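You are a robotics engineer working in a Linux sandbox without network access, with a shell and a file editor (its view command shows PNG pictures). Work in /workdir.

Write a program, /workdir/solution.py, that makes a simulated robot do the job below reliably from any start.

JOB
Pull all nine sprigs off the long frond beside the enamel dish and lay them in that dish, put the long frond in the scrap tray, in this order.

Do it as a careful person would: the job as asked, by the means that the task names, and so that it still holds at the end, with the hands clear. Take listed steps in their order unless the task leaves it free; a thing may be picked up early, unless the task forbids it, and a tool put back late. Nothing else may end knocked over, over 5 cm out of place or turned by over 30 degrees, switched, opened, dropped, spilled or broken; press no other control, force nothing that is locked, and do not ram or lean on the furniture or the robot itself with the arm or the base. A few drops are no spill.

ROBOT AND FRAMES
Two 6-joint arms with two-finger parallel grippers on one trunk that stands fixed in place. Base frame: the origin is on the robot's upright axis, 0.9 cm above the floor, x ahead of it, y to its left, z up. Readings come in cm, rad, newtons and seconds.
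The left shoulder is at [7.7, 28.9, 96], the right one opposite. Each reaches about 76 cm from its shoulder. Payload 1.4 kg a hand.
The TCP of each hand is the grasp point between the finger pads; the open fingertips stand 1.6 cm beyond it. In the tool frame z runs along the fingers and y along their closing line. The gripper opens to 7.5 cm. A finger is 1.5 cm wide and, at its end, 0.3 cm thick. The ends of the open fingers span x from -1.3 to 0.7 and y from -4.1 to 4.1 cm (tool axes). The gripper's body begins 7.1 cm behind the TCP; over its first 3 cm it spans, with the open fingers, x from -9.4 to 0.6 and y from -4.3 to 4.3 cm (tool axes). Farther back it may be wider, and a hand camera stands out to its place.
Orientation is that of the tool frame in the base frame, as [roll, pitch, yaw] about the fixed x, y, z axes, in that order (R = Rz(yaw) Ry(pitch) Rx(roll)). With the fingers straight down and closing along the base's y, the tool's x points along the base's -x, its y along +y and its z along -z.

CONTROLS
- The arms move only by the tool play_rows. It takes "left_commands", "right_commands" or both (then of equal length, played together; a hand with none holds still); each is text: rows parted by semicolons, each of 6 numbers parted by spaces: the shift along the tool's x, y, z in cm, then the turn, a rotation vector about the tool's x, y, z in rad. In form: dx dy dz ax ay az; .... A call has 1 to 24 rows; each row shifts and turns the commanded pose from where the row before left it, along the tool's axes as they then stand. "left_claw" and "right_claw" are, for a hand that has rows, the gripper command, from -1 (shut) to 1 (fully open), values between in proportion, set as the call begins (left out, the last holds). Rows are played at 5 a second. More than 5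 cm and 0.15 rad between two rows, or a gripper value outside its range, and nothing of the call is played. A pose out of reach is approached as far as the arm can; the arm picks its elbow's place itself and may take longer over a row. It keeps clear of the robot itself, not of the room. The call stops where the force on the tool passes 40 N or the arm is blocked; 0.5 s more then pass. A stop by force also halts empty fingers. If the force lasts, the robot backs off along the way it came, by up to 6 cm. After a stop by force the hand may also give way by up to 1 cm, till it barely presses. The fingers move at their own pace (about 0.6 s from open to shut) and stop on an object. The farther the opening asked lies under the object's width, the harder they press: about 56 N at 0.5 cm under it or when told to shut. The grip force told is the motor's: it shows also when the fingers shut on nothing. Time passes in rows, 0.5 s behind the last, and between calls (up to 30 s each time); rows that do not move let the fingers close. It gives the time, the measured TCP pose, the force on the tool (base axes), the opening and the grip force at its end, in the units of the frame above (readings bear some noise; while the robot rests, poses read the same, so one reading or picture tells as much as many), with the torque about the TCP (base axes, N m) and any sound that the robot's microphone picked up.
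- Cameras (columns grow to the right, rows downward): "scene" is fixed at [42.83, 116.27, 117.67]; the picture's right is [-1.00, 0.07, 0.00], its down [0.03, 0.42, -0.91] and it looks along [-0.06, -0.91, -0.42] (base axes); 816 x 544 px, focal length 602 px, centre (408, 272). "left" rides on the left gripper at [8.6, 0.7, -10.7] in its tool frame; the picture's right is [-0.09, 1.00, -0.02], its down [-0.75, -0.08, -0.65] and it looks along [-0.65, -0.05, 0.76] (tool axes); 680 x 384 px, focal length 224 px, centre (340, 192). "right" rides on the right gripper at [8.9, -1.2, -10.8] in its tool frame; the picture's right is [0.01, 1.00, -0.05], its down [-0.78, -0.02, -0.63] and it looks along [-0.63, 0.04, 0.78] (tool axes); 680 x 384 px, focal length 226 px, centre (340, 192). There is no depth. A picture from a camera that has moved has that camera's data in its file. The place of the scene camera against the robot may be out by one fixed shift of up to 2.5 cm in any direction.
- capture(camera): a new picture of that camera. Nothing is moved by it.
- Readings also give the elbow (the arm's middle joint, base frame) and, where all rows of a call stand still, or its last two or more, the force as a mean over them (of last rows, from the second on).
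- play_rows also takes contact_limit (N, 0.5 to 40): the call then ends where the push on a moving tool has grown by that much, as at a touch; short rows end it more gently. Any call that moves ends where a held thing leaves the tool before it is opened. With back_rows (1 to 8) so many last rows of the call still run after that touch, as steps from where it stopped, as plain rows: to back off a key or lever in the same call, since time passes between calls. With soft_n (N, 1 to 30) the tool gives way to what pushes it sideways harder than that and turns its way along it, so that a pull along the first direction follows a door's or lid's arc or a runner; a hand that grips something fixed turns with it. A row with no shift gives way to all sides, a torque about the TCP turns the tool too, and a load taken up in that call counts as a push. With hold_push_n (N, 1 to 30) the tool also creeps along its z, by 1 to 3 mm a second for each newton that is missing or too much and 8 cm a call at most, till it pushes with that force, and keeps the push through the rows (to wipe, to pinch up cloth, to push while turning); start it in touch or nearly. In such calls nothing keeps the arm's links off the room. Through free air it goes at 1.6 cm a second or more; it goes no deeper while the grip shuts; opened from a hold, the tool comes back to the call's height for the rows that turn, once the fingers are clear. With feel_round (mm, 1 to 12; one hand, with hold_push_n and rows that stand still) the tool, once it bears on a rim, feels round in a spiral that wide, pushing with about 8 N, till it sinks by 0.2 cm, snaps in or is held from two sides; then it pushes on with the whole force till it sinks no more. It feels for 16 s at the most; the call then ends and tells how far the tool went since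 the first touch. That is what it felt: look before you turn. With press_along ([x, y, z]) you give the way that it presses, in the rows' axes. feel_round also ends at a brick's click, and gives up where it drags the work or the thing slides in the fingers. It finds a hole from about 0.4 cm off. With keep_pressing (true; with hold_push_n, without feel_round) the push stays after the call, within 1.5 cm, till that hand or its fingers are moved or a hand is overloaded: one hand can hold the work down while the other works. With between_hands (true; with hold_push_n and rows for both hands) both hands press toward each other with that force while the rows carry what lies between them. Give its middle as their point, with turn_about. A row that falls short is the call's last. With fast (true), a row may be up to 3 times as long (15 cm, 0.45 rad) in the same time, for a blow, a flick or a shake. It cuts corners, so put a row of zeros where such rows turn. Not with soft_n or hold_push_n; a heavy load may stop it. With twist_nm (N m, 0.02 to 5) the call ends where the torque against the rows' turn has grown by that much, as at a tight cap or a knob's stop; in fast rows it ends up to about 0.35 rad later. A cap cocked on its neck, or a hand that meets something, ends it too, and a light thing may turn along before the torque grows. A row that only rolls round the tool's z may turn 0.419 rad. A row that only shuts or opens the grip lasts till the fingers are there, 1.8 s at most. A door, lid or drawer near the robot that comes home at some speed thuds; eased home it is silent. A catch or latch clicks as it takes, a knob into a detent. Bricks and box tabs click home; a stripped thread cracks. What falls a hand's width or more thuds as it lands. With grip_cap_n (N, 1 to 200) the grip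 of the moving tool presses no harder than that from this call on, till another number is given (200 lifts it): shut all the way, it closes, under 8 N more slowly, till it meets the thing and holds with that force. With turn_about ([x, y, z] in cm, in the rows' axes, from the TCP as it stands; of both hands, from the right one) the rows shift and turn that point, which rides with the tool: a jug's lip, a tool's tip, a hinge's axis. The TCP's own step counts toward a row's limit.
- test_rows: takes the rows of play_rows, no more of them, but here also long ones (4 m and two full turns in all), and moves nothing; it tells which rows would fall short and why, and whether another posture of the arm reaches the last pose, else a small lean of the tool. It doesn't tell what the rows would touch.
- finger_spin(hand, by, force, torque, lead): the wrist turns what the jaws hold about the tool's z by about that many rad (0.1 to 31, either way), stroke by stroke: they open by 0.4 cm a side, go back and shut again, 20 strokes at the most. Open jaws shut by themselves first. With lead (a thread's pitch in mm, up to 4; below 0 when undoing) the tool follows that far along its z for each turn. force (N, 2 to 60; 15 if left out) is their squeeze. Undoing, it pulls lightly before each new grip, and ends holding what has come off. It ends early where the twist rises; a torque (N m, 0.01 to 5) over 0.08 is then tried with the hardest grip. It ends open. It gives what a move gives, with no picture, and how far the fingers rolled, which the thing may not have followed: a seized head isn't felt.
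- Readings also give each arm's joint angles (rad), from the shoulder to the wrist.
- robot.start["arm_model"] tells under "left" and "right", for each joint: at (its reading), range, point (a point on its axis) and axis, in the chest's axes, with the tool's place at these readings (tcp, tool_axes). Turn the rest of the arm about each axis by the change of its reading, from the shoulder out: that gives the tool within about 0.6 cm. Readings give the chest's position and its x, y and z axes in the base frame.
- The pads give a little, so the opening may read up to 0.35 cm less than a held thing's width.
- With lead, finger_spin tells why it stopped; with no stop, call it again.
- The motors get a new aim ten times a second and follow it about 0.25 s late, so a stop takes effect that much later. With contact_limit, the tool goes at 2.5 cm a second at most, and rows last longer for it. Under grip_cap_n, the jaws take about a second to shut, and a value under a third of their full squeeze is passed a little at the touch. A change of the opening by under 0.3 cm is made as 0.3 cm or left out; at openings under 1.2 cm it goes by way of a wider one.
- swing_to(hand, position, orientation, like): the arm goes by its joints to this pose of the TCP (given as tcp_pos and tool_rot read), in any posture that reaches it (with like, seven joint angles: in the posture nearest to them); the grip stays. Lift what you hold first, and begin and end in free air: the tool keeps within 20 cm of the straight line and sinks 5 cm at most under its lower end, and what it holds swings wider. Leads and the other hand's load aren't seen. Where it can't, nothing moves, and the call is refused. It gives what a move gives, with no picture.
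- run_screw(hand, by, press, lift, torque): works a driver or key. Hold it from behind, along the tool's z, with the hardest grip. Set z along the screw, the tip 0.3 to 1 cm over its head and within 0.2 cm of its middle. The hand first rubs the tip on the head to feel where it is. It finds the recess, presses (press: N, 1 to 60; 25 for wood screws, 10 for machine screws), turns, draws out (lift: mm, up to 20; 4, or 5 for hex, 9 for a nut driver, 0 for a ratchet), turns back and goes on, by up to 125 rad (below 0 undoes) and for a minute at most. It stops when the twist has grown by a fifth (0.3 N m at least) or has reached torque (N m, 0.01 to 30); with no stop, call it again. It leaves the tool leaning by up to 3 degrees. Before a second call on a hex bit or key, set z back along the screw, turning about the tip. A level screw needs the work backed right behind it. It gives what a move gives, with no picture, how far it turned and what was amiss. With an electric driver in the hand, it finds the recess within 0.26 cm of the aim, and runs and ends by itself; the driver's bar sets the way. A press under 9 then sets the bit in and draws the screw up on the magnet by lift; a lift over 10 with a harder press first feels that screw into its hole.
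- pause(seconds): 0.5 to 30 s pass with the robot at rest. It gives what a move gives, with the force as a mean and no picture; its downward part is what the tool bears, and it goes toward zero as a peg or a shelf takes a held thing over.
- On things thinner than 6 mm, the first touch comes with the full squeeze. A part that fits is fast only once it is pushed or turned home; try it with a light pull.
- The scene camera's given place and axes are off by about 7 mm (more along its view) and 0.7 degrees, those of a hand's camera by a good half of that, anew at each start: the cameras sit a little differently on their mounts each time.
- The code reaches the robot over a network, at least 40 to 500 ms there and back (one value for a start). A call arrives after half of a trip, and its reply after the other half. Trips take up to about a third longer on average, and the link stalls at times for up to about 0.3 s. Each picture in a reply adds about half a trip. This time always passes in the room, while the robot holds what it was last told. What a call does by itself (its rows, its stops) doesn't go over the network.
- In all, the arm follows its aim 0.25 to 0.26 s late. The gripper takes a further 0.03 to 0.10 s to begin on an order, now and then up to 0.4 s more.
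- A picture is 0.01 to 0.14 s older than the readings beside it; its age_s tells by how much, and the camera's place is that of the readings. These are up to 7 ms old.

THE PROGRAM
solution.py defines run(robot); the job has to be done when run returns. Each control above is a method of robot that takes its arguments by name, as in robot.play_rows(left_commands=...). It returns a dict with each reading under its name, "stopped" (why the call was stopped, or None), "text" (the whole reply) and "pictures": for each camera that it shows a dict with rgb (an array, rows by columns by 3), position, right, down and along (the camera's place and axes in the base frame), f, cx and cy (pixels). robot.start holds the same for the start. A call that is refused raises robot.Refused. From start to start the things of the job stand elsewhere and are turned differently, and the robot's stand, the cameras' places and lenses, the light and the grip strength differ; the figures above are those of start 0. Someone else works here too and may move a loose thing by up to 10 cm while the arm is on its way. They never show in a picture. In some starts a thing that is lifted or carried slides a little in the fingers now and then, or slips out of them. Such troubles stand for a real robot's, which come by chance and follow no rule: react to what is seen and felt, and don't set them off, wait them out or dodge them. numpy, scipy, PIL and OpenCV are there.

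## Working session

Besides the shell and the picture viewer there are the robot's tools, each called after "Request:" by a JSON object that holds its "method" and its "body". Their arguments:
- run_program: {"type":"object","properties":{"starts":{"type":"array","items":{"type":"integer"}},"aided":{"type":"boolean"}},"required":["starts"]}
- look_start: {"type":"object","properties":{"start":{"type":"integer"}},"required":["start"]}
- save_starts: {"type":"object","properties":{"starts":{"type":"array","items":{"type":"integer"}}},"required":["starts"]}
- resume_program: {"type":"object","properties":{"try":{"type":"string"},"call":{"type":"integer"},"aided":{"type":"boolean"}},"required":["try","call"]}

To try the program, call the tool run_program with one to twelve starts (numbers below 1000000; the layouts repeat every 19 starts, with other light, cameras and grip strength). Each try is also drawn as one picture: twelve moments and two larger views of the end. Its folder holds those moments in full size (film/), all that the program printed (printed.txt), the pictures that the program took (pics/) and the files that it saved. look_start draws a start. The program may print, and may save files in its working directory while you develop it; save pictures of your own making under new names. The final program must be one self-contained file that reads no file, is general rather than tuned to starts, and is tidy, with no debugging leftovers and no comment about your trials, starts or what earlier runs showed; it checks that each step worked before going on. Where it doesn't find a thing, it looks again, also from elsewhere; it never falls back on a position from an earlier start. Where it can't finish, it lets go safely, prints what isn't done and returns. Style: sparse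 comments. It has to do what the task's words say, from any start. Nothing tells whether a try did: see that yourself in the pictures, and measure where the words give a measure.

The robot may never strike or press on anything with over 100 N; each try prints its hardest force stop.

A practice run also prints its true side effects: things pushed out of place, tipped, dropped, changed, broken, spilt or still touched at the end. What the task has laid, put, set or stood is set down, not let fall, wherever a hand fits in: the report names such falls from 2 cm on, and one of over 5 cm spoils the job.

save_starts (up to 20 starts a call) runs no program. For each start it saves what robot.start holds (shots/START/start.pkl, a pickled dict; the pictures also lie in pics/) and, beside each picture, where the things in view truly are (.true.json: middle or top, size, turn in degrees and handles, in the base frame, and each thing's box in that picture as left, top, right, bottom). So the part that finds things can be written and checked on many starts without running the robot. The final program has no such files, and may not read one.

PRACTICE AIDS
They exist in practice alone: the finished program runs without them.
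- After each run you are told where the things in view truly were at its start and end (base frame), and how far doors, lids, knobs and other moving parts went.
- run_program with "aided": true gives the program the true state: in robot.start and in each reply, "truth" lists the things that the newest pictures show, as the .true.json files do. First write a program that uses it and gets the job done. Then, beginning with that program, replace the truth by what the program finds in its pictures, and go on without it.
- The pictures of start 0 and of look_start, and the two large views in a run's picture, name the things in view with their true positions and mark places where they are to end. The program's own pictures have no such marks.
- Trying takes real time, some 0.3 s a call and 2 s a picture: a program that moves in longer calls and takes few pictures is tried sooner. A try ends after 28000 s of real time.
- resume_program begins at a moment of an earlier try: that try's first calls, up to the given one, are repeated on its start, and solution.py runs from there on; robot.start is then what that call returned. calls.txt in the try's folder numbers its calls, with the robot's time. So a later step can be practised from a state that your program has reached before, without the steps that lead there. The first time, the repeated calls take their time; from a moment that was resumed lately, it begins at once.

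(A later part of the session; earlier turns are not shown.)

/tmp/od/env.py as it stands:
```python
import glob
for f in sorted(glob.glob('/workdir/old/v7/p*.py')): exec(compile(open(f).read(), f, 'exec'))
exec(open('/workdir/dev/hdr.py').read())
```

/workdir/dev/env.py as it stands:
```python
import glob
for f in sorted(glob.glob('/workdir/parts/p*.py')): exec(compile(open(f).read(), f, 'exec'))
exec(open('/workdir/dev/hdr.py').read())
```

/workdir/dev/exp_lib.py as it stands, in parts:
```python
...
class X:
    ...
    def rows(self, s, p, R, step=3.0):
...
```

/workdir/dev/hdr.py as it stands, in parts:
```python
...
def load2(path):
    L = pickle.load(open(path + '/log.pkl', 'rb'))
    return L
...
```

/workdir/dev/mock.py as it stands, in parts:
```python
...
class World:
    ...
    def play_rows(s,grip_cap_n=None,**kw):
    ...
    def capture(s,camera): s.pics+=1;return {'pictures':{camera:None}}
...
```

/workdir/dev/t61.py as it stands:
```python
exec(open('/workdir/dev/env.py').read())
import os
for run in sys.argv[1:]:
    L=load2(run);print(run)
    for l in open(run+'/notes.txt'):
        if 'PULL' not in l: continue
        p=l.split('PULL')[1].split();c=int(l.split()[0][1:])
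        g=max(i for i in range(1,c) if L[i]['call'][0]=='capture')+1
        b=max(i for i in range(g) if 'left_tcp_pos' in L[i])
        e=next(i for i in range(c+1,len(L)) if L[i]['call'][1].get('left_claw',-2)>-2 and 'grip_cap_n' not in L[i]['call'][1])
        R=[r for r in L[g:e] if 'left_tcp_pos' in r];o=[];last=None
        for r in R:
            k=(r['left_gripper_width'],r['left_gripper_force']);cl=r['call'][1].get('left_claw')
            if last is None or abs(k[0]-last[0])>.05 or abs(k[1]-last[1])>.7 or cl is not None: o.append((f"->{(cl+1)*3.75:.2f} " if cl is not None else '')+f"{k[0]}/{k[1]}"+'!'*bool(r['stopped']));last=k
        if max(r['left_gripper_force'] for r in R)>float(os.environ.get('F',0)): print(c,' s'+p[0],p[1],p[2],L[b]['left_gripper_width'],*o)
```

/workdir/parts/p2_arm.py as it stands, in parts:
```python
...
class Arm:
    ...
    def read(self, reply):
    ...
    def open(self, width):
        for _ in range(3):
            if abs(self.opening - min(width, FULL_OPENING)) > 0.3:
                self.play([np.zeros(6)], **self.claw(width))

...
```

```bash
cd /workdir; grep -h "^SPRIG_GRIP" runs/0[0-4]*/solution.py | uniq -c; for r in 013_start1 014_start45 015_start64 023_start77 030_start99 031_start99 033_start116 038_start134; do echo $r $(grep -h "^SPRIG_GRIP" runs/$r/solution.py); done; F=0 python3 dev/t61.py runs/038* runs/044* 2>&1 | cut -c1-130 | sed 's/->0.00 //' | head -120
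```

```text
      8 SPRIG_GRIP, FIRST_STEM_GRIP, STEM_GRIP = 5, 7, 45
     15 SPRIG_GRIP, FIRST_STEM_GRIP, STEM_GRIP = 2.5, 7, 45
     46 SPRIG_GRIP, FIRST_STEM_GRIP, STEM_GRIP = 1.5, 7, 45
013_start1 SPRIG_GRIP, FIRST_STEM_GRIP, STEM_GRIP = 5, 7, 45
014_start45 SPRIG_GRIP, FIRST_STEM_GRIP, STEM_GRIP = 2.5, 7, 45
015_start64 SPRIG_GRIP, FIRST_STEM_GRIP, STEM_GRIP = 2.5, 7, 45
023_start77 SPRIG_GRIP, FIRST_STEM_GRIP, STEM_GRIP = 1.5, 7, 45
030_start99 SPRIG_GRIP, FIRST_STEM_GRIP, STEM_GRIP = 1.5, 7, 45
031_start99 SPRIG_GRIP, FIRST_STEM_GRIP, STEM_GRIP = 1.5, 7, 45
033_start116
038_start134 SPRIG_GRIP, FIRST_STEM_GRIP, STEM_GRIP = 1.5, 7, 45
runs/038_start134
runs/038_start136
78  s8 175 4.6 7.0 3.75/4.8 3.75/3.9
106  s7 -120 4.6 6.01 4.52/0.7 4.07/2.4
136  s6 -70 4.5 5.87 4.02/1.6
165  s5 -110 4.5 5.99 3.72/4.9 3.72/4.2
190  s4 -75 5.2 7.5 4.4/2.6
217  s3 -110 4.8 7.08 4.23/2.4
243  s2 -64 4.9 6.57 4.26/3.9 4.24/2.7
310  s1 -105 5.0 7.01 4.02/11.1 3.82/5.3
341  s0 109 4.8 7.5 4.14/3.6 4.13/2.7 4.12/2.0
runs/038_start138
75  s8 175 4.4 6.8 4.05/2.6 4.05/1.8
101  s7 -115 4.9 6.31 4.1/3.2
128  s6 -70 4.5 5.9 3.94/1.8
154  s5 -104 4.9 7.45 4.49/1.2 4.03/2.6 4.03/3.4
181  s4 -75 5.2 7.5 4.33/2.5 4.35/3.2
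209  s3 -110 4.8 7.45 4.27/1.7
234  s2 -69 5.1 7.46 4.81/0.6 4.81/1.5 2.21/0.1! 0.0/27.4
298  s1 -105 5.1 7.21 4.45/1.8 4.45/0.9
324  s0 -74 5.1 7.5 4.56/1.0 1.72/0.0! 0.0/6.0
runs/038_start144
78  s8 -5 4.4 6.8 4.04/1.8
103  s7 -115 4.8 6.3 4.34/1.8 4.34/1.0
130  s6 -70 4.5 6.0 3.76/3.2
201  s5 -110 4.6 6.32 3.78/0.1 3.76/3.9 3.76/2.9
227  s4 -75 5.2 7.46 4.3/3.2
255  s3 -116 4.6 6.8 4.12/13.6 3.8/5.6 3.8/4.5
280  s2 -68 5.0 7.5 4.82/0.5 2.0/0.1! 0.0/8.7
300  s1 -108 5.0 7.04 4.6/1.8 4.58/0.8 4.52/1.4
333  s0 -74 4.9 7.5 4.34/2.8 4.34/1.7 4.24/1.8
runs/038_start145
83  s8 175 4.6 7.01 3.89/3.6 3.89/2.9 3.89/3.7 3.89/3.0
111  s7 -115 4.9 6.18 4.1/3.2
138  s6 -70 4.5 6.0 3.74/4.0 3.76/4.8 2.0/0.0! 0.0/11.5
160  s5 -109 4.6 6.66 4.21/1.7
192  s4 -75 5.3 7.5 4.35/12.4 4.05/6.4 4.05/5.4
272  s3 -110 4.8 7.25 4.13/2.8
300  s2 -69 5.0 7.5 4.64/2.3 3.9/0.0! 0.03/0.1
327  s1 -105 5.2 6.62 4.48/1.7 4.48/0.9
355  s0 -74 5.1 7.49 4.35/2.7 1.76/0.0! 0.0/0.0
runs/038_start146
74  s8 175 4.4 6.79 4.04/2.5
104  s7 -120 4.7 6.0 4.42/1.5 3.98/4.1
134  s6 -70 4.6 5.87 4.0/2.4 4.0/1.2 4.0/2.0
167  s5 -110 4.6 6.6 4.21/1.3 4.21/0.6 1.4/0.0! 0.0/13.2
192  s4 -75 5.3 7.29 4.54/2.5
219  s3 -110 4.8 7.5 4.09/3.9
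258  s2 -69 5.1 7.5 4.81/1.2 1.63/0.0! 0.0/29.1
399  s0 -74 5.1 7.32 4.63/1.1 1.83/0.0! 0.11/0.0
runs/044_start134
76  s8 175 4.6 7.0 4.24/1.5 3.76/3.6
104  s7 -115 4.8 6.16 4.32/2.4 4.32/1.3 4.32/2.6 4.32/1.6
132  s6 -70 4.5 5.96 3.72/4.8
160  s5 -110 4.5 6.32 3.8/4.0 3.8/3.2 3.8/4.4 3.8/3.7
187  s4 -75 5.2 7.2 4.8/1.3 4.36/2.9 4.36/3.8 4.36/2.8
217  s3 -110 4.7 7.08 4.32/0.9 4.32/1.8
249  s2 109 5.0 7.2 4.8/0.7 4.44/3.0 4.44/2.0 4.44/3.1
341  s1 -109 5.0 7.36 4.32/12.7 4.16/4.9 4.16/5.7 4.16/4.9
374  s0 105 5.0 7.44 4.48/1.5
runs/044_start140
72  s8 175 4.7 7.1 4.05/2.4 4.05/3.1 4.05/2.1 4.05/2.9
99  s7 -115 4.9 6.45 4.21/2.5
125  s6 -70 4.6 5.99 4.21/1.0
152  s5 -110 4.6 6.29 3.97/0.9 3.94/2.7
187  s4 -70 5.2 6.91 4.35/3.4 4.35/4.9 4.35/3.7 4.32/2.4
212  s3 -110 4.9 7.51 4.51/1.0 4.16/6.8 4.1/4.4 4.1/3.6
239  s2 -69 5.1 7.48 4.81/1.0 4.37/9.8 4.27/4.1 4.27/3.2
311  s1 -105 5.1 7.34 4.67/1.1 4.24/4.4 4.21/3.5
340  s0 -74 5.1 7.51 4.46/2.8 4.46/1.6 4.35/1.4
runs/044_start141
runs/044_start142
76  s8 165 4.5 6.7 3.94/1.8
102  s7 -115 4.8 6.29 4.35/1.4
128  s6 -70 4.5 5.98 3.77/3.6
154  s5 -110 4.5 6.15 4.01/1.9
182  s4 -70 5.1 6.9 4.11/7.2 4.05/5.8 4.08/4.9
207  s3 -115 4.6 6.49 4.39/1.1 3.91/0.3 3.71/5.7
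238  s2 -64 4.9 6.29 4.35/2.4 4.35/1.6 4.35/2.4
309  s1 -109 4.9 6.94 4.39/3.0 4.39/3.8 4.39/2.5
344  s0 114 4.8 7.11 4.18/11.9 3.71/4.8
runs/044_start143
76  s8 175 4.7 7.1 4.06/2.3
99  s7 -115 4.9 6.27 4.52/1.1 4.06/4.4 4.03/3.2 4.03/2.4
125  s6 -70 4.6 6.01 4.03/1.5 4.03/2.3
150  s5 -110 4.6 6.3 4.22/1.3 3.83/4.7 3.8/3.3
175  s4 -70 5.2 7.1 4.29/4.1 4.26/3.1
202  s3 -110 4.9 7.46 4.49/1.2
259  s2 -74 5.3 7.42 4.69/1.9
327  s1 -109 5.1 7.26 4.39/3.2 4.39/2.3 4.39/3.0
368  s0 -59 5.0 6.5 4.03/8.8 3.76/18.7 3.8/6.5 3.8/5.5 3.8/6.5 3.8/5.7
runs/044_start149
75  s8 175 4.5 6.9 3.99/2.1
106  s7 -115 4.9 6.5 4.35/2.1 4.35/1.3 4.35/2.1 4.35/1.2
131  s6 -70 4.5 6.0 4.05/1.7
158  s5 -110 4.5 5.68 4.12/1.0 4.12/1.8
183  s4 -70 5.2 7.16 4.29/2.6 4.29/3.4
212  s3 -110 4.8 7.2 3.72/14.2 3.78/5.3 3.76/4.5 3.76/5.6 3.76/4.2
240  s2 -69 5.1 7.47 4.81/0.7 4.64/1.6 4.33/2.9 4.33/3.6
314  s1 -108 5.0 6.92 4.18/9.2 4.08/5.9 4.08/5.2
338  s0 109 4.9 7.49 4.5/1.1 4.12/1.6
```

```bash
cd /workdir; grep -H HEARD runs/*/notes.txt | grep -v -e "heard: pop$" -e "heard: thud$" -e "pop, thud$" | cut -c1-120; cat runs/046_start143/printed.txt | head; python3 - <<'E'
exec(open('/workdir/dev/env.py').read())
L=load2('runs/046_start148')
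print(L[99]['text'][:1500])
print([k for k in L[99]])
t=[r for r in L if r.get('truth')][-3]['truth']
for x in t[:3]: print(x)
E
```

```text
runs/013_start16/notes.txt:[14 20s]      HEARD right heard: snap
runs/013_start2/notes.txt:[9 16s]      HEARD right heard: pop, pop
runs/015_start76/notes.txt:[228 319s]      HEARD play_rows heard: thud, thud, thud
runs/015_start76/notes.txt:[239 328s]      HEARD play_rows heard: pop, pop
runs/023_start88/notes.txt:[301 379s]      HEARD play_rows heard: pop, pop
runs/030_start101/notes.txt:[332 570s]      HEARD play_rows heard: pop, pop
runs/033_start125/notes.txt:[103 139s]      HEARD play_rows heard: pop, thud, thud, thud, thud
runs/046_start142/notes.txt:[260 361s]      HEARD play_rows heard: pop, pop, pop
runs/046_start142/notes.txt:[262 363s]      HEARD play_rows heard: snap
t: 148.2
left_tcp_pos: [42.7, 5.19, 80.85]
left_tool_rot: [-3.103, 0.235, 2.672]
left_contact_force: [0.7, -1.3, -0.6]
left_mean force: [0.46, -0.11, 0.11]
left_torque: [-0.01, 0.03, 0.01]
left_gripper_width: 4.05
left_gripper_force: 3.5
left_joint angles: [0.579, 0.742, 0.0, 1.489, 0.674, 1.559, 0.106]
left_elbow: [22.59, 19.1, 115.51]
right_tcp_pos: [46.16, -24.35, 81.7]
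right_tool_rot: [3.122, -0.14, 1.653]
right_contact_force: [-0.2, 0.6, -0.8]
right_mean force: [0.27, -0.02, -0.23]
right_torque: [-0.07, -0.04, 0.03]
right_gripper_width: 0.42
right_gripper_force: 59.8
right_joint angles: [-0.026, 0.658, 0.0, 1.644, 0.834, 1.429, 1.464]
right_elbow: [24.09, -30.48, 116.91]
left joints allow a turn about the tool's z of: [2.269, -1.92]
chest position: [0.01, 0.01, 96.0]
chest axes: [[1.0, 0.0, 0.0], [0.0, 1.0, 0.0], [0.0, 0.0, 1.0]]
stopped in row 4 (left hand): the held thing left the tool; the commanded pose is now the measured one
['stopped', 'text', 't', 'left_tcp_pos', 'left_tool_rot', 'left_contact_force', 'left_mean force', 'left_torque', 'left_gripper_width', 'left_gripper_force', 'left_joint angles', 'left_elbow', 'right_tcp_pos', 'right_tool_rot', 'right_contact_force', 'right_mean force', 'right_torque', 'right_gripper_width', 'right_gripper_force', 'right_joint angles', 'right_elbow', "left joints allow a turn about the tool's z of", 'chest position', 'chest axes', 'stopped in row 4 (left hand)', 'truth', 'pictures', 'call']
{'name': 'enamel dish', 'centre': [40.0, 14.7, 77.0], 'size': [29.0, 20.0, 3.0], 'yaw': 99.0, 'tilt': 0, 'foot_top_z': [75.5, 78.5]}
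{'name': 'leafy sprig', 'centre': [46.1, 8.6, 77.0], 'size': [6.1, 8.1, 1.8], 'yaw': -19.0, 'tilt': 6, 'foot_top_z': [75.6, 78.4]}
{'name': 'leafy sprig', 'centre': [37.3, 8.2, 76.8], 'size': [5.5, 8.4, 1.8], 'yaw': 170.0, 'tilt': 0, 'foot_top_z': [75.9, 77.7]}
```

```bash
cd /workdir; printf 'def run(robot):\n    robot.pause(seconds=1)\n' > solution.py; sed -n '95,101p;116,124p;138,144p' runs/046_start148/calls.txt | tr '\n' ';'
```

```text
95 142.8 s play_rows;96 143.5 s play_rows;97 144.3 s play_rows;98 144.4 s capture;99 148.2 s play_rows;100 149.2 s play_rows;101 150.2 s play_rows;116 170.0 s play_rows;117 170.1 s capture;118 173.3 s play_rows;119 174.3 s play_rows;120 176.5 s play_rows;121 177.9 s play_rows;122 180.3 s play_rows;123 184.1 s play_rows;124 185.1 s play_rows;138 203.7 s capture;139 207.4 s play_rows;140 208.4 s play_rows;141 210.8 s play_rows;142 211.5 s play_rows;143 214.1 s play_rows;144 214.9 s play_rows;
```

Request:
{"method": "resume_program", "body": {"try": "046_start148", "call": 110}}

```text
start 148: the program ran to its end; ended at 166 s after 1 calls; force stops 0; side effects: long frond is still touched; picture: runs/047_start148/film.png
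truly, at the start (base frame, cm): enamel dish middle [39.5, 14.2, 77.0], turned 100.0 degrees; leafy sprig middle [52.4, -32.7, 76.4], turned 115.0 degrees; leafy sprig middle [44.5, -36.9, 76.4], turned 115.0 degrees; leafy sprig middle [48.7, -26.0, 76.4], turned 115.0 degrees; leafy sprig middle [41.4, -29.8, 76.4], turned 115.0 degrees; leafy sprig middle [45.1, -19.2, 76.4], turned 115.0 degrees; leafy sprig middle [38.6, -22.0, 76.4], turned 115.0 degrees; leafy sprig middle [42.2, -13.2, 76.4], turned 115.0 degrees; leafy sprig middle [36.1, -15.4, 76.4], turned 115.0 degrees; leafy sprig middle [36.5, -9.7, 76.4], turned 115.0 degrees; long frond middle [45.3, -27.9, 75.8], turned 115.0 degrees; scrap tray top [31.0, 50.4, 75.9], turned 94.0 degrees
truly, at the end (base frame, cm): enamel dish middle [39.5, 14.2, 77.0], turned 100.0 degrees; leafy sprig middle [51.3, -16.0, 81.1], turned 97.0 degrees; leafy sprig middle [42.5, -17.5, 81.3], turned 97.0 degrees; leafy sprig middle [49.9, -8.6, 81.2], turned 97.0 degrees; leafy sprig middle [41.7, -9.9, 81.3], turned 97.0 degrees; leafy sprig middle [48.6, -0.9, 81.2], turned 97.0 degrees; leafy sprig middle [41.5, -1.5, 81.3], turned 97.0 degrees; leafy sprig middle [47.7, 5.7, 81.2], turned 97.0 degrees; leafy sprig middle [41.2, 5.4, 81.3], turned 97.0 degrees; leafy sprig middle [33.7, 23.2, 76.8], turned 148.0 degrees; long frond middle [46.0, -9.2, 80.6], turned 97.0 degrees; scrap tray top [31.0, 50.4, 75.9], turned 94.0 degrees; large steel basin middle [75.2, -9.9, 82.9], turned 132.0 degrees; steel bowl middle [66.2, 23.0, 82.0], turned 96.0 degrees
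```

Request:
{"method": "resume_program", "body": {"try": "044_start142", "call": 195}}

```text
start 142: the program ran to its end; ended at 264 s after 1 calls; force stops 0; side effects: long frond is still touched; picture: runs/048_start142/film.png
truly, at the start (base frame, cm): enamel dish middle [41.5, 17.0, 75.7], turned 85.0 degrees; leafy sprig middle [52.2, -29.8, 75.1], turned 96.0 degrees; leafy sprig middle [43.4, -31.1, 75.1], turned 96.0 degrees; leafy sprig middle [51.0, -22.3, 75.1], turned 96.0 degrees; leafy sprig middle [42.8, -23.4, 75.1], turned 96.0 degrees; leafy sprig middle [49.9, -14.6, 75.1], turned 96.0 degrees; leafy sprig middle [42.8, -15.1, 75.1], turned 96.0 degrees; leafy sprig middle [49.1, -8.0, 75.1], turned 96.0 degrees; leafy sprig middle [42.6, -8.1, 75.1], turned 96.0 degrees; leafy sprig middle [44.9, -2.8, 75.1], turned 96.0 degrees; long frond middle [47.1, -22.9, 74.5], turned 96.0 degrees; scrap tray top [42.2, 53.1, 74.6], turned 108.0 degrees; steel bowl middle [71.9, 27.6, 80.8], turned 97.0 degrees; scrap tray middle [42.2, 53.1, 76.0], turned 108.0 degrees
truly, at the end (base frame, cm): enamel dish middle [41.5, 17.0, 75.7], turned 85.0 degrees; leafy sprig middle [48.3, -30.5, 79.1], turned 96.0 degrees; leafy sprig middle [39.5, -31.9, 79.3], turned 96.0 degrees; leafy sprig middle [47.0, -23.1, 79.1], turned 96.0 degrees; leafy sprig middle [38.9, -24.2, 79.3], turned 96.0 degrees; leafy sprig middle [43.9, 18.0, 75.5], turned 95.0 degrees; leafy sprig middle [37.0, 21.4, 75.5], turned 66.0 degrees; leafy sprig middle [42.5, 23.5, 75.5], turned 59.0 degrees; leafy sprig middle [46.2, 27.6, 75.5], turned -11.0 degrees; leafy sprig middle [37.7, 27.0, 75.5], turned 142.0 degrees; long frond middle [43.1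, -23.7, 78.6], turned 96.0 degrees; scrap tray top [42.2, 53.1, 74.6], turned 108.0 degrees; steel bowl middle [71.9, 27.6, 80.8], turned 97.0 degrees
```

Request:
{"method": "resume_program", "body": {"try": "044_start142", "call": 225}}

```text
start 142: the program ran to its end; ended at 308 s after 1 calls; force stops 0; side effects: long frond is still touched; picture: runs/049_start142/film.png
truly, at the start (base frame, cm): enamel dish middle [41.5, 17.0, 75.7], turned 85.0 degrees; leafy sprig middle [52.2, -29.8, 75.1], turned 96.0 degrees; leafy sprig middle [43.4, -31.1, 75.1], turned 96.0 degrees; leafy sprig middle [51.0, -22.3, 75.1], turned 96.0 degrees; leafy sprig middle [42.8, -23.4, 75.1], turned 96.0 degrees; leafy sprig middle [49.9, -14.6, 75.1], turned 96.0 degrees; leafy sprig middle [42.8, -15.1, 75.1], turned 96.0 degrees; leafy sprig middle [49.1, -8.0, 75.1], turned 96.0 degrees; leafy sprig middle [42.6, -8.1, 75.1], turned 96.0 degrees; leafy sprig middle [44.9, -2.8, 75.1], turned 96.0 degrees; long frond middle [47.1, -22.9, 74.5], turned 96.0 degrees; scrap tray top [42.2, 53.1, 74.6], turned 108.0 degrees; steel bowl middle [71.9, 27.6, 80.8], turned 97.0 degrees; scrap tray middle [42.2, 53.1, 76.0], turned 108.0 degrees
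truly, at the end (base frame, cm): enamel dish middle [41.5, 17.0, 75.7], turned 85.0 degrees; leafy sprig middle [45.1, 0.9, 78.9], turned 95.0 degrees; leafy sprig middle [36.2, -0.3, 79.3], turned 95.0 degrees; leafy sprig middle [44.0, 8.4, 79.0], turned 95.0 degrees; leafy sprig middle [37.4, 15.2, 75.5], turned 85.0 degrees; leafy sprig middle [43.9, 18.0, 75.5], turned 95.0 degrees; leafy sprig middle [37.0, 21.4, 75.5], turned 66.0 degrees; leafy sprig middle [42.5, 23.5, 75.5], turned 59.0 degrees; leafy sprig middle [46.2, 27.6, 75.5], turned -11.0 degrees; leafy sprig middle [37.7, 27.0, 75.5], turned 142.0 degrees; long frond middle [40.0, 7.9, 78.5], turned 95.0 degrees; scrap tray top [42.2, 53.1, 74.6], turned 108.0 degrees; steel bowl middle [71.9, 27.6, 80.8], turned 97.0 degrees; large steel basin middle [79.9, -9.8, 81.6], turned 93.0 degrees
```

Request:
{"method": "resume_program", "body": {"try": "046_start148", "call": 158}}

```text
start 148: the program ran to its end; ended at 236 s after 1 calls; force stops 0; side effects: long sprig broken; long frond is still touched; picture: runs/050_start148/film.png
truly, at the start (base frame, cm): enamel dish middle [39.5, 14.2, 77.0], turned 100.0 degrees; leafy sprig middle [52.4, -32.7, 76.4], turned 115.0 degrees; leafy sprig middle [44.5, -36.9, 76.4], turned 115.0 degrees; leafy sprig middle [48.7, -26.0, 76.4], turned 115.0 degrees; leafy sprig middle [41.4, -29.8, 76.4], turned 115.0 degrees; leafy sprig middle [45.1, -19.2, 76.4], turned 115.0 degrees; leafy sprig middle [38.6, -22.0, 76.4], turned 115.0 degrees; leafy sprig middle [42.2, -13.2, 76.4], turned 115.0 degrees; leafy sprig middle [36.1, -15.4, 76.4], turned 115.0 degrees; leafy sprig middle [36.5, -9.7, 76.4], turned 115.0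 degrees; long frond middle [45.3, -27.9, 75.8], turned 115.0 degrees; scrap tray top [31.0, 50.4, 75.9], turned 94.0 degrees
truly, at the end (base frame, cm): enamel dish middle [39.5, 14.2, 77.0], turned 100.0 degrees; leafy sprig middle [48.5, 0.3, 81.1], turned 103.0 degrees; leafy sprig middle [39.9, -2.2, 81.1], turned 103.0 degrees; leafy sprig middle [46.3, 7.5, 81.0], turned 103.0 degrees; leafy sprig middle [38.4, 5.3, 81.0], turned 103.0 degrees; leafy sprig middle [44.2, 15.0, 81.0], turned 103.0 degrees; leafy sprig middle [37.3, 13.6, 81.0], turned 103.0 degrees; leafy sprig middle [40.0, 24.1, 76.8], turned 106.0 degrees; leafy sprig middle [41.3, 4.0, 76.8], turned 97.0 degrees; long frond middle [42.6, 6.4, 80.4], turned 103.0 degrees; large steel basin middle [75.2, -9.9, 82.9], turned 132.0 degrees; steel bowl middle [66.2, 23.0, 82.0], turned 96.0 degrees; scrap tray middle [31.0, 50.4, 77.2], turned 94.0 degrees
```

Request:
{"method": "resume_program", "body": {"try": "044_start142", "call": 340}}

```text
start 142: the program ran to its end; ended at 464 s after 1 calls; force stops 0; side effects: long frond is still touched; picture: runs/051_start142/film.png
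truly, at the start (base frame, cm): enamel dish middle [41.5, 17.0, 75.7], turned 85.0 degrees; leafy sprig middle [52.2, -29.8, 75.1], turned 96.0 degrees; leafy sprig middle [43.4, -31.1, 75.1], turned 96.0 degrees; leafy sprig middle [51.0, -22.3, 75.1], turned 96.0 degrees; leafy sprig middle [42.8, -23.4, 75.1], turned 96.0 degrees; leafy sprig middle [49.9, -14.6, 75.1], turned 96.0 degrees; leafy sprig middle [42.8, -15.1, 75.1], turned 96.0 degrees; leafy sprig middle [49.1, -8.0, 75.1], turned 96.0 degrees; leafy sprig middle [42.6, -8.1, 75.1], turned 96.0 degrees; leafy sprig middle [44.9, -2.8, 75.1], turned 96.0 degrees; long frond middle [47.1, -22.9, 74.5], turned 96.0 degrees; scrap tray top [42.2, 53.1, 74.6], turned 108.0 degrees; steel bowl middle [71.9, 27.6, 80.8], turned 97.0 degrees; scrap tray middle [42.2, 53.1, 76.0], turned 108.0 degrees
truly, at the end (base frame, cm): enamel dish middle [41.5, 17.0, 75.7], turned 85.0 degrees; leafy sprig middle [41.1, 5.1, 79.9], turned 106.0 degrees; leafy sprig middle [35.8, 10.1, 75.5], turned 56.0 degrees; leafy sprig middle [44.5, 12.7, 75.5], turned 76.0 degrees; leafy sprig middle [37.4, 15.2, 75.5], turned 85.0 degrees; leafy sprig middle [43.7, 19.2, 75.5], turned 96.0 degrees; leafy sprig middle [37.0, 21.4, 75.5], turned 66.0 degrees; leafy sprig middle [42.5, 23.5, 75.5], turned 59.0 degrees; leafy sprig middle [46.2, 27.6, 75.5], turned -11.0 degrees; long frond middle [34.8, 11.0, 79.5], turned 106.0 degrees; scrap tray top [42.2, 53.1, 74.6], turned 108.0 degrees; steel bowl middle [71.9, 27.6, 80.8], turned 97.0 degrees; large steel basin middle [79.9, -9.8, 81.6], turned 93.0 degrees
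```

Request:
{"method": "resume_program", "body": {"try": "046_start148", "call": 138}}

```text
start 148: the program ran to its end; ended at 205 s after 1 calls; force stops 0; side effects: long sprig broken; long frond is still touched; picture: runs/052_start148/film.png
truly, at the start (base frame, cm): enamel dish middle [39.5, 14.2, 77.0], turned 100.0 degrees; leafy sprig middle [52.4, -32.7, 76.4], turned 115.0 degrees; leafy sprig middle [44.5, -36.9, 76.4], turned 115.0 degrees; leafy sprig middle [48.7, -26.0, 76.4], turned 115.0 degrees; leafy sprig middle [41.4, -29.8, 76.4], turned 115.0 degrees; leafy sprig middle [45.1, -19.2, 76.4], turned 115.0 degrees; leafy sprig middle [38.6, -22.0, 76.4], turned 115.0 degrees; leafy sprig middle [42.2, -13.2, 76.4], turned 115.0 degrees; leafy sprig middle [36.1, -15.4, 76.4], turned 115.0 degrees; leafy sprig middle [36.5, -9.7, 76.4], turned 115.0 degrees; long frond middle [45.3, -27.9, 75.8], turned 115.0 degrees; scrap tray top [31.0, 50.4, 75.9], turned 94.0 degrees
truly, at the end (base frame, cm): enamel dish middle [39.5, 14.2, 77.0], turned 100.0 degrees; leafy sprig middle [49.5, -8.1, 81.3], turned 115.0 degrees; leafy sprig middle [41.6, -12.2, 81.4], turned 115.0 degrees; leafy sprig middle [45.9, -1.4, 81.3], turned 115.0 degrees; leafy sprig middle [38.5, -5.2, 81.4], turned 115.0 degrees; leafy sprig middle [42.3, 5.5, 81.3], turned 115.0 degrees; leafy sprig middle [35.8, 2.7, 81.4], turned 115.0 degrees; leafy sprig middle [39.4, 11.4, 81.3], turned 115.0 degrees; leafy sprig middle [41.3, 4.0, 76.8], turned 97.0 degrees; leafy sprig middle [33.7, 23.2, 76.8], turned 148.0 degrees; long frond middle [42.4, -3.3, 80.7], turned 115.0 degrees; scrap tray top [31.0, 50.4, 75.9], turned 94.0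 degrees; large steel basin middle [75.2, -9.9, 82.9], turned 132.0 degrees; steel bowl middle [66.2, 23.0, 82.0], turned 96.0 degrees; scrap tray middle [31.0, 50.4, 77.2], turned 94.0 degrees
```

```bash
cd /workdir; python3 - <<'E'
exec(open('/workdir/dev/env.py').read())
for run,a,b in(('044_start142',336,362),('046_start148',116,158)):
    L=load2('runs/'+run);print(run)
    for i in range(a,b):
        r=L[i]
        if 'left_tcp_pos' in r:
            kw=r['call'][1];side='left' if 'left_commands' in kw else 'right';rows=np.array([x.split() for x in kw[side+'_commands'].split(';')],float)
            print(i,r['t'],side[0],len(rows),np.linalg.norm(rows[:,:3].sum(0)).round(1),{k:round(v,2) for k,v in kw.items() if 'comm' not in k},r['left_gripper_width'],r['left_gripper_force'],r['left_tcp_pos'][2],r['left_contact_force'],[l for l in r['text'].splitlines() if l.startswith(('heard','stopped'))][:1] or '')
E
```

```text
044_start142
337 460.9 l 1 0.2 {} 7.11 0.0 79.9 [0.1, -0.7, -0.4] 
338 461.6 l 1 0.2 {} 7.11 0.1 79.93 [-0.8, -0.3, -0.4] 
339 462.4 l 1 0.1 {} 7.11 0.0 79.89 [0.4, 0.7, 0.3] 
341 466.4 l 4 0.0 {'grip_cap_n': 1.5, 'left_claw': -1} 4.18 11.9 79.96 [-1.5, 1.4, -0.1] 
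342 467.9 l 2 0.0 {} 3.71 4.8 79.97 [-0.5, -0.2, -0.2] 
343 468.9 l 2 0.0 {} 3.74 5.3 79.97 [0.3, -0.2, 0.5] 
344 470.2 l 4 2.0 {} 3.71 5.0 81.55 [0.4, 0.7, -1.2] ['heard: pop']
345 471.8 l 5 3.0 {} 3.71 5.1 80.34 [-0.5, 0.0, 0.8] 
346 476.2 r 19 34.8 {} 3.71 5.4 80.35 [-0.4, 0.0, -1.0] 
347 479.8 l 14 1.7 {} 3.71 5.3 79.51 [-1.2, -0.3, -0.1] 
349 480.7 l 1 0.5 {} 3.71 5.2 79.55 [0.9, -0.2, -0.5] 
350 481.8 l 3 3.3 {} 3.71 5.2 76.81 [-0.3, -0.4, 0.7] 
351 482.8 l 1 0.0 {'left_claw': 0.71} 6.43 0.0 76.74 [-0.3, 0.2, -0.6] 
352 484.3 l 4 3.8 {} 6.43 0.0 79.77 [0.8, 0.5, -0.1] 
353 485.3 l 1 0.0 {'left_claw': 1.0} 7.51 0.1 79.89 [0.4, -0.6, 0.5] 
354 486.5 l 3 4.0 {} 7.51 0.1 83.81 [0.8, -0.2, -0.7] 
355 488.2 l 6 17.6 {} 7.51 0.0 96.1 [1.6, -2.2, 1.4] 
357 490.5 l 6 11.5 {} 7.51 0.0 90.36 [0.8, -0.4, -0.2] 
358 494.3 l 1 0.0 {'left_claw': -0.36} 2.41 0.1 90.48 [-0.7, -0.2, -0.3] 
359 496.6 r 9 15.5 {} 2.41 0.2 90.47 [-0.2, 0.2, -1.0] 
360 497.4 r 1 0.5 {} 2.41 0.0 90.47 [-0.9, -0.7, -0.7] 
046_start148
116 170.0 l 1 0.4 {} 6.26 0.0 81.2 [0.8, 0.0, 0.9] 
118 173.3 l 4 0.0 {'grip_cap_n': 1.5, 'left_claw': 0.1} 4.47 1.1 81.02 [0.9, -0.8, 0.5] 
119 174.3 l 2 0.0 {} 4.47 1.5 81.02 [-0.3, -0.3, -0.1] 
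120 176.5 l 4 2.0 {} 4.12 0.0 82.63 [1.8, -1.7, 0.7] ['heard: pop']
121 177.9 l 4 2.9 {} 4.12 0.1 81.1 [-1.2, 0.1, 1.0] 
122 180.3 r 9 16.2 {} 4.12 0.0 81.11 [-0.8, 0.6, 0.8] 
123 184.1 l 4 0.0 {'grip_cap_n': 1.5, 'left_claw': -1.0} 0.0 29.9 80.84 [-0.7, -0.5, 0.0] 
124 185.1 l 2 0.0 {} 0.0 29.9 80.84 [0.1, 0.3, 0.7] 
125 186.1 l 1 0.0 {'left_claw': -0.33} 2.5 0.1 80.84 [0.2, 0.3, 0.4] 
126 188.1 l 6 9.1 {} 2.5 0.1 89.58 [0.3, -0.1, -1.7] 
127 189.7 l 5 13.4 {} 2.5 0.0 98.79 [-1.5, 0.6, -0.6] 
129 193.8 l 6 16.1 {} 2.5 0.1 88.76 [0.1, -0.8, 1.1] 
130 194.8 l 1 0.0 {'left_claw': 0.59} 6.01 0.1 88.67 [-0.1, 0.5, 0.2] 
131 197.8 r 12 23.1 {} 6.01 0.1 88.67 [0.0, -1.0, -0.2] 
132 198.6 r 1 0.7 {} 6.01 0.1 88.67 [0.8, 0.0, -0.1] 
133 199.8 l 3 3.3 {} 6.01 0.0 85.39 [0.0, -1.5, 0.8] 
135 201.6 l 1 1.0 {} 6.01 0.1 84.51 [0.7, -0.2, 0.4] 
136 202.8 l 3 3.3 {} 6.01 0.0 81.28 [0.2, -0.3, 0.2] 
137 203.6 l 1 0.3 {} 6.01 0.1 80.98 [-0.3, 0.5, -0.2] 
139 207.4 l 4 0.0 {'grip_cap_n': 1.5, 'left_claw': 0.03} 4.22 0.5 80.76 [0.2, 0.5, -0.1] 
140 208.4 l 2 0.0 {} 4.22 1.4 80.76 [0.5, -0.3, -0.4] 
141 210.8 l 4 2.0 {} 3.78 3.2 82.44 [-0.4, -0.4, -0.4] ['heard: pop']
142 211.5 l 4 3.0 {} 3.78 3.3 82.43 [0.2, -0.4, 0.5] ['stopped in row 1 (left hand): the held thing left the tool; the commanded pose is now the measured one']
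143 214.1 r 10 23.5 {} 3.78 3.7 82.4 [1.1, 0.0, -0.2] 
144 214.9 r 1 0.4 {} 3.78 3.2 82.4 [-0.3, -0.1, 0.2] 
145 216.7 l 5 11.5 {} 3.78 3.0 81.1 [0.1, -0.9, -0.2] 
147 217.7 l 1 1.1 {} 3.78 3.0 80.67 [1.0, -0.4, -0.6] 
148 218.9 l 3 3.2 {} 3.78 3.4 77.84 [-1.0, -0.5, 1.4] 
149 219.9 l 1 0.0 {'left_claw': 0.65} 6.19 0.1 77.79 [-0.6, -1.0, 0.3] 
150 221.3 l 4 3.9 {} 6.19 0.1 81.29 [0.1, -0.1, 0.5] 
151 222.3 l 1 0.0 {'left_claw': 1.0} 7.5 0.1 81.28 [-0.9, -0.2, -0.3] 
152 223.5 l 3 4.0 {} 7.5 0.0 85.37 [0.5, 0.1, -0.2] 
153 225.9 l 9 28.0 {} 7.5 0.0 97.98 [-2.0, 2.2, -0.6] 
155 229.0 l 6 17.3 {} 7.5 0.1 88.14 [0.9, -0.5, 0.4] 
156 230.2 l 1 0.0 {'left_claw': 0.75} 6.49 0.1 88.18 [0.6, 0.3, -0.2] 
157 234.0 r 16 32.5 {} 6.49 0.2 88.19 [0.5, -0.4, 0.0] 
```

```bash
cd /workdir; python3 - <<'E'
exec(open('/workdir/dev/env.py').read())
L=load2('runs/046_start148')
for i in [97,99,100,101]+list(range(116,128)):
    r=L[i]
    if 'left_tcp_pos' in r:
        p=np.array(r['left_tcp_pos']);S=[t for t in r.get('truth',[]) if t['name']=='leafy sprig']
        s=min(S,key=lambda t:np.linalg.norm(np.array(t['centre'])[:2]-[41.3,4.5]))
        print(i,r['t'],p,r['left_gripper_width'],r['left_gripper_force'],s['centre'],s['size'],s['yaw'],s['tilt'],r['stopped'],list((r.get('pictures') or {}).keys()))
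print(L[120]['text'][-300:])
E
```

```text
97 144.3 [42.65  5.2  81.02] 6.3 0.0 [42.9, 5.7, 81.3] [5.6, 5.4, 1.8] 91.0 1 None []
99 148.2 [42.7   5.19 80.85] 4.05 3.5 [43.0, 5.7, 81.3] [5.6, 5.4, 1.8] 91.0 1 stopped in row 4 (left hand): the held thing left the tool; the commanded pose is now the measured one []
100 149.2 [42.7   5.19 80.85] 6.45 0.2 [43.0, 5.7, 81.3] [5.6, 5.4, 1.8] 91.0 1 None []
101 150.2 [42.7   5.2  80.84] 6.93 0.0 [43.0, 5.7, 81.3] [5.6, 5.4, 1.8] 91.0 1 None []
116 170.0 [41.13  4.78 81.2 ] 6.26 0.0 [41.2, 5.4, 81.3] [5.6, 5.4, 1.8] 97.0 1 None []
118 173.3 [41.08  4.88 81.02] 4.47 1.1 [41.2, 5.5, 81.3] [5.6, 5.4, 1.8] 97.0 1 None []
119 174.3 [41.08  4.88 81.02] 4.47 1.5 [41.2, 5.5, 81.3] [5.6, 5.4, 1.8] 97.0 1 None []
120 176.5 [40.95  4.93 82.63] 4.12 0.0 [40.8, 5.2, 79.2] [5.6, 5.4, 1.8] 80.0 52 stopped in row 4 (left hand): the held thing left the tool; the commanded pose is now the measured one []
121 177.9 [39.46  6.56 81.1 ] 4.12 0.1 [41.3, 4.0, 76.8] [5.6, 5.4, 1.8] 97.0 0 None []
122 180.3 [39.46  6.57 81.11] 4.12 0.0 [41.3, 4.0, 76.8] [5.6, 5.4, 1.8] 97.0 0 None []
123 184.1 [39.36  6.58 80.84] 0.0 29.9 [41.3, 4.0, 76.8] [5.6, 5.4, 1.8] 97.0 0 None []
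124 185.1 [39.36  6.58 80.84] 0.0 29.9 [41.3, 4.0, 76.8] [5.6, 5.4, 1.8] 97.0 0 None []
125 186.1 [39.36  6.59 80.84] 2.5 0.1 [41.3, 4.0, 76.8] [5.6, 5.4, 1.8] 97.0 0 None []
126 188.1 [39.28  6.66 89.58] 2.5 0.1 [41.3, 4.0, 76.8] [5.6, 5.4, 1.8] 97.0 0 None []
127 189.7 [31.82 -0.03 98.79] 2.5 0.0 [41.3, 4.0, 76.8] [5.6, 5.4, 1.8] 97.0 0 None []
 [25.6, -30.19, 115.71]
left joints allow a turn about the tool's z of: [2.269, -1.745]
chest position: [0.01, 0.01, 96.0]
chest axes: [[1.0, 0.0, 0.0], [0.0, 1.0, 0.0], [0.0, 0.0, 1.0]]
heard: pop
stopped in row 4 (left hand): the held thing left the tool; the commanded pose is now the measured one
```

Request:
{"method": "resume_program", "body": {"try": "046_start148", "call": 119}}

```text
start 148: the program ran to its end; ended at 176 s after 1 calls; force stops 0; side effects: long frond is still touched; long sprig is still touched; picture: runs/053_start148/film.png
truly, at the start (base frame, cm): enamel dish middle [39.5, 14.2, 77.0], turned 100.0 degrees; leafy sprig middle [52.4, -32.7, 76.4], turned 115.0 degrees; leafy sprig middle [44.5, -36.9, 76.4], turned 115.0 degrees; leafy sprig middle [48.7, -26.0, 76.4], turned 115.0 degrees; leafy sprig middle [41.4, -29.8, 76.4], turned 115.0 degrees; leafy sprig middle [45.1, -19.2, 76.4], turned 115.0 degrees; leafy sprig middle [38.6, -22.0, 76.4], turned 115.0 degrees; leafy sprig middle [42.2, -13.2, 76.4], turned 115.0 degrees; leafy sprig middle [36.1, -15.4, 76.4], turned 115.0 degrees; leafy sprig middle [36.5, -9.7, 76.4], turned 115.0 degrees; long frond middle [45.3, -27.9, 75.8], turned 115.0 degrees; scrap tray top [31.0, 50.4, 75.9], turned 94.0 degrees
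truly, at the end (base frame, cm): enamel dish middle [39.5, 14.2, 77.0], turned 100.0 degrees; leafy sprig middle [51.3, -16.0, 81.1], turned 97.0 degrees; leafy sprig middle [42.5, -17.5, 81.3], turned 97.0 degrees; leafy sprig middle [49.9, -8.6, 81.2], turned 97.0 degrees; leafy sprig middle [41.7, -9.9, 81.3], turned 97.0 degrees; leafy sprig middle [48.6, -0.9, 81.2], turned 97.0 degrees; leafy sprig middle [41.6, -1.5, 81.3], turned 97.0 degrees; leafy sprig middle [47.7, 5.7, 81.2], turned 97.0 degrees; leafy sprig middle [41.2, 5.5, 81.3], turned 97.0 degrees; long frond middle [46.0, -9.2, 80.6], turned 97.0 degrees; large steel basin middle [75.2, -9.9, 82.9], turned 132.0 degrees; steel bowl middle [66.2, 23.0, 82.0], turned 96.0 degrees
```

```bash
cd /workdir; cat > solution.py <<'E'
import numpy as np
def run(robot):
    s=[1]
    def go(**k):
        s[0]*=-1
        return robot.play_rows(left_commands=f'0 0 {0.05*s[0]} 0 0 0',**k)
    for cap in (1,1,1.2,1.5,1.5,2.5,4,7):
        r=robot.play_rows(left_commands='0 0 0 0 0 0',left_claw=1);t0=r['t']
        r=go(left_claw=-1,grip_cap_n=cap);o=[]
        for i in range(14):
            o.append(f"{r['t']-t0:.1f}:{r['left_gripper_width']}/{r['left_gripper_force']}")
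            if r['left_gripper_width']<.1: break
            r=go()
        print(cap,*o)
E
```

```text
(no output)
```

Request:
{"method": "resume_program", "body": {"try": "046_start142", "call": 1}}

```text
start 142: the program ran to its end; ended at 52 s after 16 calls; force stops 0; side effects: none; picture: runs/054_start142/film.png
truly, at the start (base frame, cm): enamel dish middle [41.5, 17.0, 75.7], turned 85.0 degrees; leafy sprig middle [52.2, -29.8, 75.1], turned 96.0 degrees; leafy sprig middle [43.4, -31.1, 75.1], turned 96.0 degrees; leafy sprig middle [51.0, -22.3, 75.1], turned 96.0 degrees; leafy sprig middle [42.8, -23.4, 75.1], turned 96.0 degrees; leafy sprig middle [49.9, -14.6, 75.1], turned 96.0 degrees; leafy sprig middle [42.8, -15.1, 75.1], turned 96.0 degrees; leafy sprig middle [49.1, -8.0, 75.1], turned 96.0 degrees; leafy sprig middle [42.6, -8.1, 75.1], turned 96.0 degrees; leafy sprig middle [44.9, -2.8, 75.1], turned 96.0 degrees; long frond middle [47.1, -22.9, 74.5], turned 96.0 degrees; scrap tray top [42.2, 53.1, 74.6], turned 108.0 degrees; steel bowl middle [71.9, 27.6, 80.8], turned 97.0 degrees; scrap tray middle [42.2, 53.1, 76.0], turned 108.0 degrees
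truly, at the end (base frame, cm): enamel dish middle [41.5, 17.0, 75.7], turned 85.0 degrees; leafy sprig middle [52.2, -29.8, 75.1], turned 96.0 degrees; leafy sprig middle [43.4, -31.1, 75.1], turned 96.0 degrees; leafy sprig middle [51.0, -22.3, 75.1], turned 96.0 degrees; leafy sprig middle [42.8, -23.4, 75.1], turned 96.0 degrees; leafy sprig middle [49.9, -14.6, 75.1], turned 96.0 degrees; leafy sprig middle [42.8, -15.1, 75.1], turned 96.0 degrees; leafy sprig middle [49.1, -8.0, 75.1], turned 96.0 degrees; leafy sprig middle [42.6, -8.1, 75.1], turned 96.0 degrees; leafy sprig middle [44.9, -2.8, 75.1], turned 96.0 degrees; long frond middle [47.1, -22.9, 74.5], turned 96.0 degrees; scrap tray top [42.2, 53.1, 74.6], turned 108.0 degrees; steel bowl middle [71.9, 27.6, 80.8], turned 97.0 degrees; scrap tray middle [42.2, 53.1, 76.0], turned 108.0 degrees
1 5.6:0.0/10.3
1 5.2:0.0/0.1
1.2 5.5:0.0/19.8
1.5 5.3:0.0/11.1
1.5 5.2:0.0/0.0
2.5 5.4:0.0/18.8
4 5.1:0.0/0.0
7 5.4:0.0/15.9
```

```bash
cd /workdir; cat > solution.py <<'E'
import numpy as np
def run(robot):
    Z='0 0 0 0 0 0';T=[robot.start['t']]
    def go(n=1,row=Z,**k):
        r=robot.play_rows(left_commands=';'.join([row]*n),**k);dt=r['t']-T[0];T[0]=r['t']
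        return f"{r['left_gripper_width']}/{r['left_gripper_force']}"+'P'*('pop' in r['text'])+'S'*bool(r['stopped'])+(f"({dt:.1f})" if k else '')
    def to(w): return f"->{w:.2f} "+go(left_claw=w/3.75-1,grip_cap_n=200)
    for w in np.linspace(6.5,5.9,5):
        print('A',to(w),to(4.75),go(),to(4.42),go(),to(4.09),go(),go())
    for w in np.linspace(6.5,5.9,10):
        print('B',to(w),to(4.2),go(),go())
    print('lift',go(4,'0 0 -.5 0 0 0'),go(4,'0 0 -.3 0 0 0'),go(4,'0 0 .3 0 0 0'),go(),go(),go(),go())
    print([ (t['centre'],t['tilt']) for t in robot.capture(camera='left')['truth'] if t['name']=='leafy sprig'])
E
```

```text
(no output)
```

Request:
{"method": "resume_program", "body": {"try": "046_start148", "call": 119, "aided": true}}

```text
start 148: the program ran to its end; ended at 255 s after 88 calls; force stops 0; side effects: long sprig broken; long frond is still touched; long sprig is still touched; picture: runs/055_start148/film.png
truly, at the start (base frame, cm): enamel dish middle [39.5, 14.2, 77.0], turned 100.0 degrees; leafy sprig middle [52.4, -32.7, 76.4], turned 115.0 degrees; leafy sprig middle [44.5, -36.9, 76.4], turned 115.0 degrees; leafy sprig middle [48.7, -26.0, 76.4], turned 115.0 degrees; leafy sprig middle [41.4, -29.8, 76.4], turned 115.0 degrees; leafy sprig middle [45.1, -19.2, 76.4], turned 115.0 degrees; leafy sprig middle [38.6, -22.0, 76.4], turned 115.0 degrees; leafy sprig middle [42.2, -13.2, 76.4], turned 115.0 degrees; leafy sprig middle [36.1, -15.4, 76.4], turned 115.0 degrees; leafy sprig middle [36.5, -9.7, 76.4], turned 115.0 degrees; long frond middle [45.3, -27.9, 75.8], turned 115.0 degrees; scrap tray top [31.0, 50.4, 75.9], turned 94.0 degrees
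truly, at the end (base frame, cm): enamel dish middle [39.5, 14.2, 77.0], turned 100.0 degrees; leafy sprig middle [51.0, -15.7, 81.4], turned 97.0 degrees; leafy sprig middle [42.2, -17.2, 81.6], turned 97.0 degrees; leafy sprig middle [49.5, -8.2, 81.5], turned 97.0 degrees; leafy sprig middle [41.4, -9.6, 81.7], turned 97.0 degrees; leafy sprig middle [48.2, -0.6, 81.7], turned 97.0 degrees; leafy sprig middle [41.2, -1.3, 81.9], turned 97.0 degrees; leafy sprig middle [47.3, 6.0, 81.8], turned 97.0 degrees; leafy sprig middle [40.6, 5.9, 83.3], turned 98.0 degrees; long frond middle [45.7, -8.9, 81.0], turned 97.0 degrees; large steel basin middle [75.2, -9.9, 82.9], turned 132.0 degrees; steel bowl middle [66.2, 23.0, 82.0], turned 96.0 degrees
A ->6.50 6.47/0.0(1.0) ->4.75 4.77/0.2(1.0) 4.77/0.1 ->4.42 4.41/1.9S(1.0) 4.41/1.7 ->4.09 3.99/5.2S(0.9) 3.99/4.9 3.99/4.8
A ->6.35 6.38/0.0(1.0) ->4.75 4.79/0.1(0.9) 4.79/0.0 ->4.42 4.41/2.0S(1.2) 4.41/1.7 ->4.09 4.12/2.0(1.5) 4.09/1.4 4.09/1.9
A ->6.20 6.19/0.0(1.0) ->4.75 4.7/0.1(1.0) 4.7/0.1 ->4.42 4.41/0.1(0.8) 4.41/0.1 ->4.09 3.95/1.9S(1.0) 3.95/1.9 3.95/2.2
A ->6.05 6.05/0.0(1.0) ->4.75 4.75/0.0(1.0) 4.75/0.1 ->4.42 4.45/0.0(0.8) 4.45/0.0 ->4.09 4.07/1.7S(1.1) 4.07/2.0 4.07/2.0
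A ->5.90 5.88/0.0(0.9) ->4.75 4.79/0.0(1.0) 4.79/0.0 ->4.42 4.39/0.1(1.3) 4.39/0.1 ->4.09 3.99/2.2S(1.0) 3.99/2.4 3.99/1.8
B ->6.50 6.49/0.0(1.0) ->4.20 4.2/0.9S(1.4) 4.2/0.6 4.2/0.7
B ->6.43 6.4/0.0(1.0) ->4.20 4.01/1.8(1.2) 4.03/2.1 4.03/2.5
B ->6.37 6.32/0.2(1.0) ->4.20 4.03/1.6S(1.1) 4.03/2.0 4.03/2.1
B ->6.30 6.32/0.1(0.9) ->4.20 4.03/2.1S(1.1) 4.03/2.2 4.03/1.9
B ->6.23 6.24/0.1(0.9) ->4.20 4.03/2.7S(1.1) 4.03/2.2 4.03/1.4
B ->6.17 6.13/0.0(1.0) ->4.20 4.03/2.4S(1.1) 4.03/2.0 4.03/2.2
B ->6.10 6.13/0.1(1.0) ->4.20 4.03/1.3S(1.1) 4.03/1.9 4.03/2.3
B ->6.03 6.05/0.1(1.0) ->4.20 4.03/2.3S(1.3) 4.03/1.8 4.03/2.1
B ->5.97 5.94/0.1(1.0) ->4.20 4.03/2.0S(1.1) 4.03/1.7 4.03/1.9
B ->5.90 5.94/0.1(1.0) ->4.20 4.03/2.4S(1.0) 4.03/1.9 4.03/1.9
lift 4.03/1.1 4.03/1.8P 4.03/1.2 4.03/1.2 4.03/1.0 4.03/1.4 4.03/1.3
[([51.0, -15.7, 81.4], 2), ([42.2, -17.2, 81.6], 2), ([49.5, -8.2, 81.5], 2), ([41.4, -9.6, 81.7], 2), ([48.2, -0.6, 81.7], 2), ([41.2, -1.3, 81.9], 2), ([47.3, 6.0, 81.8], 2), ([40.6, 5.9, 83.3], 1)]
```

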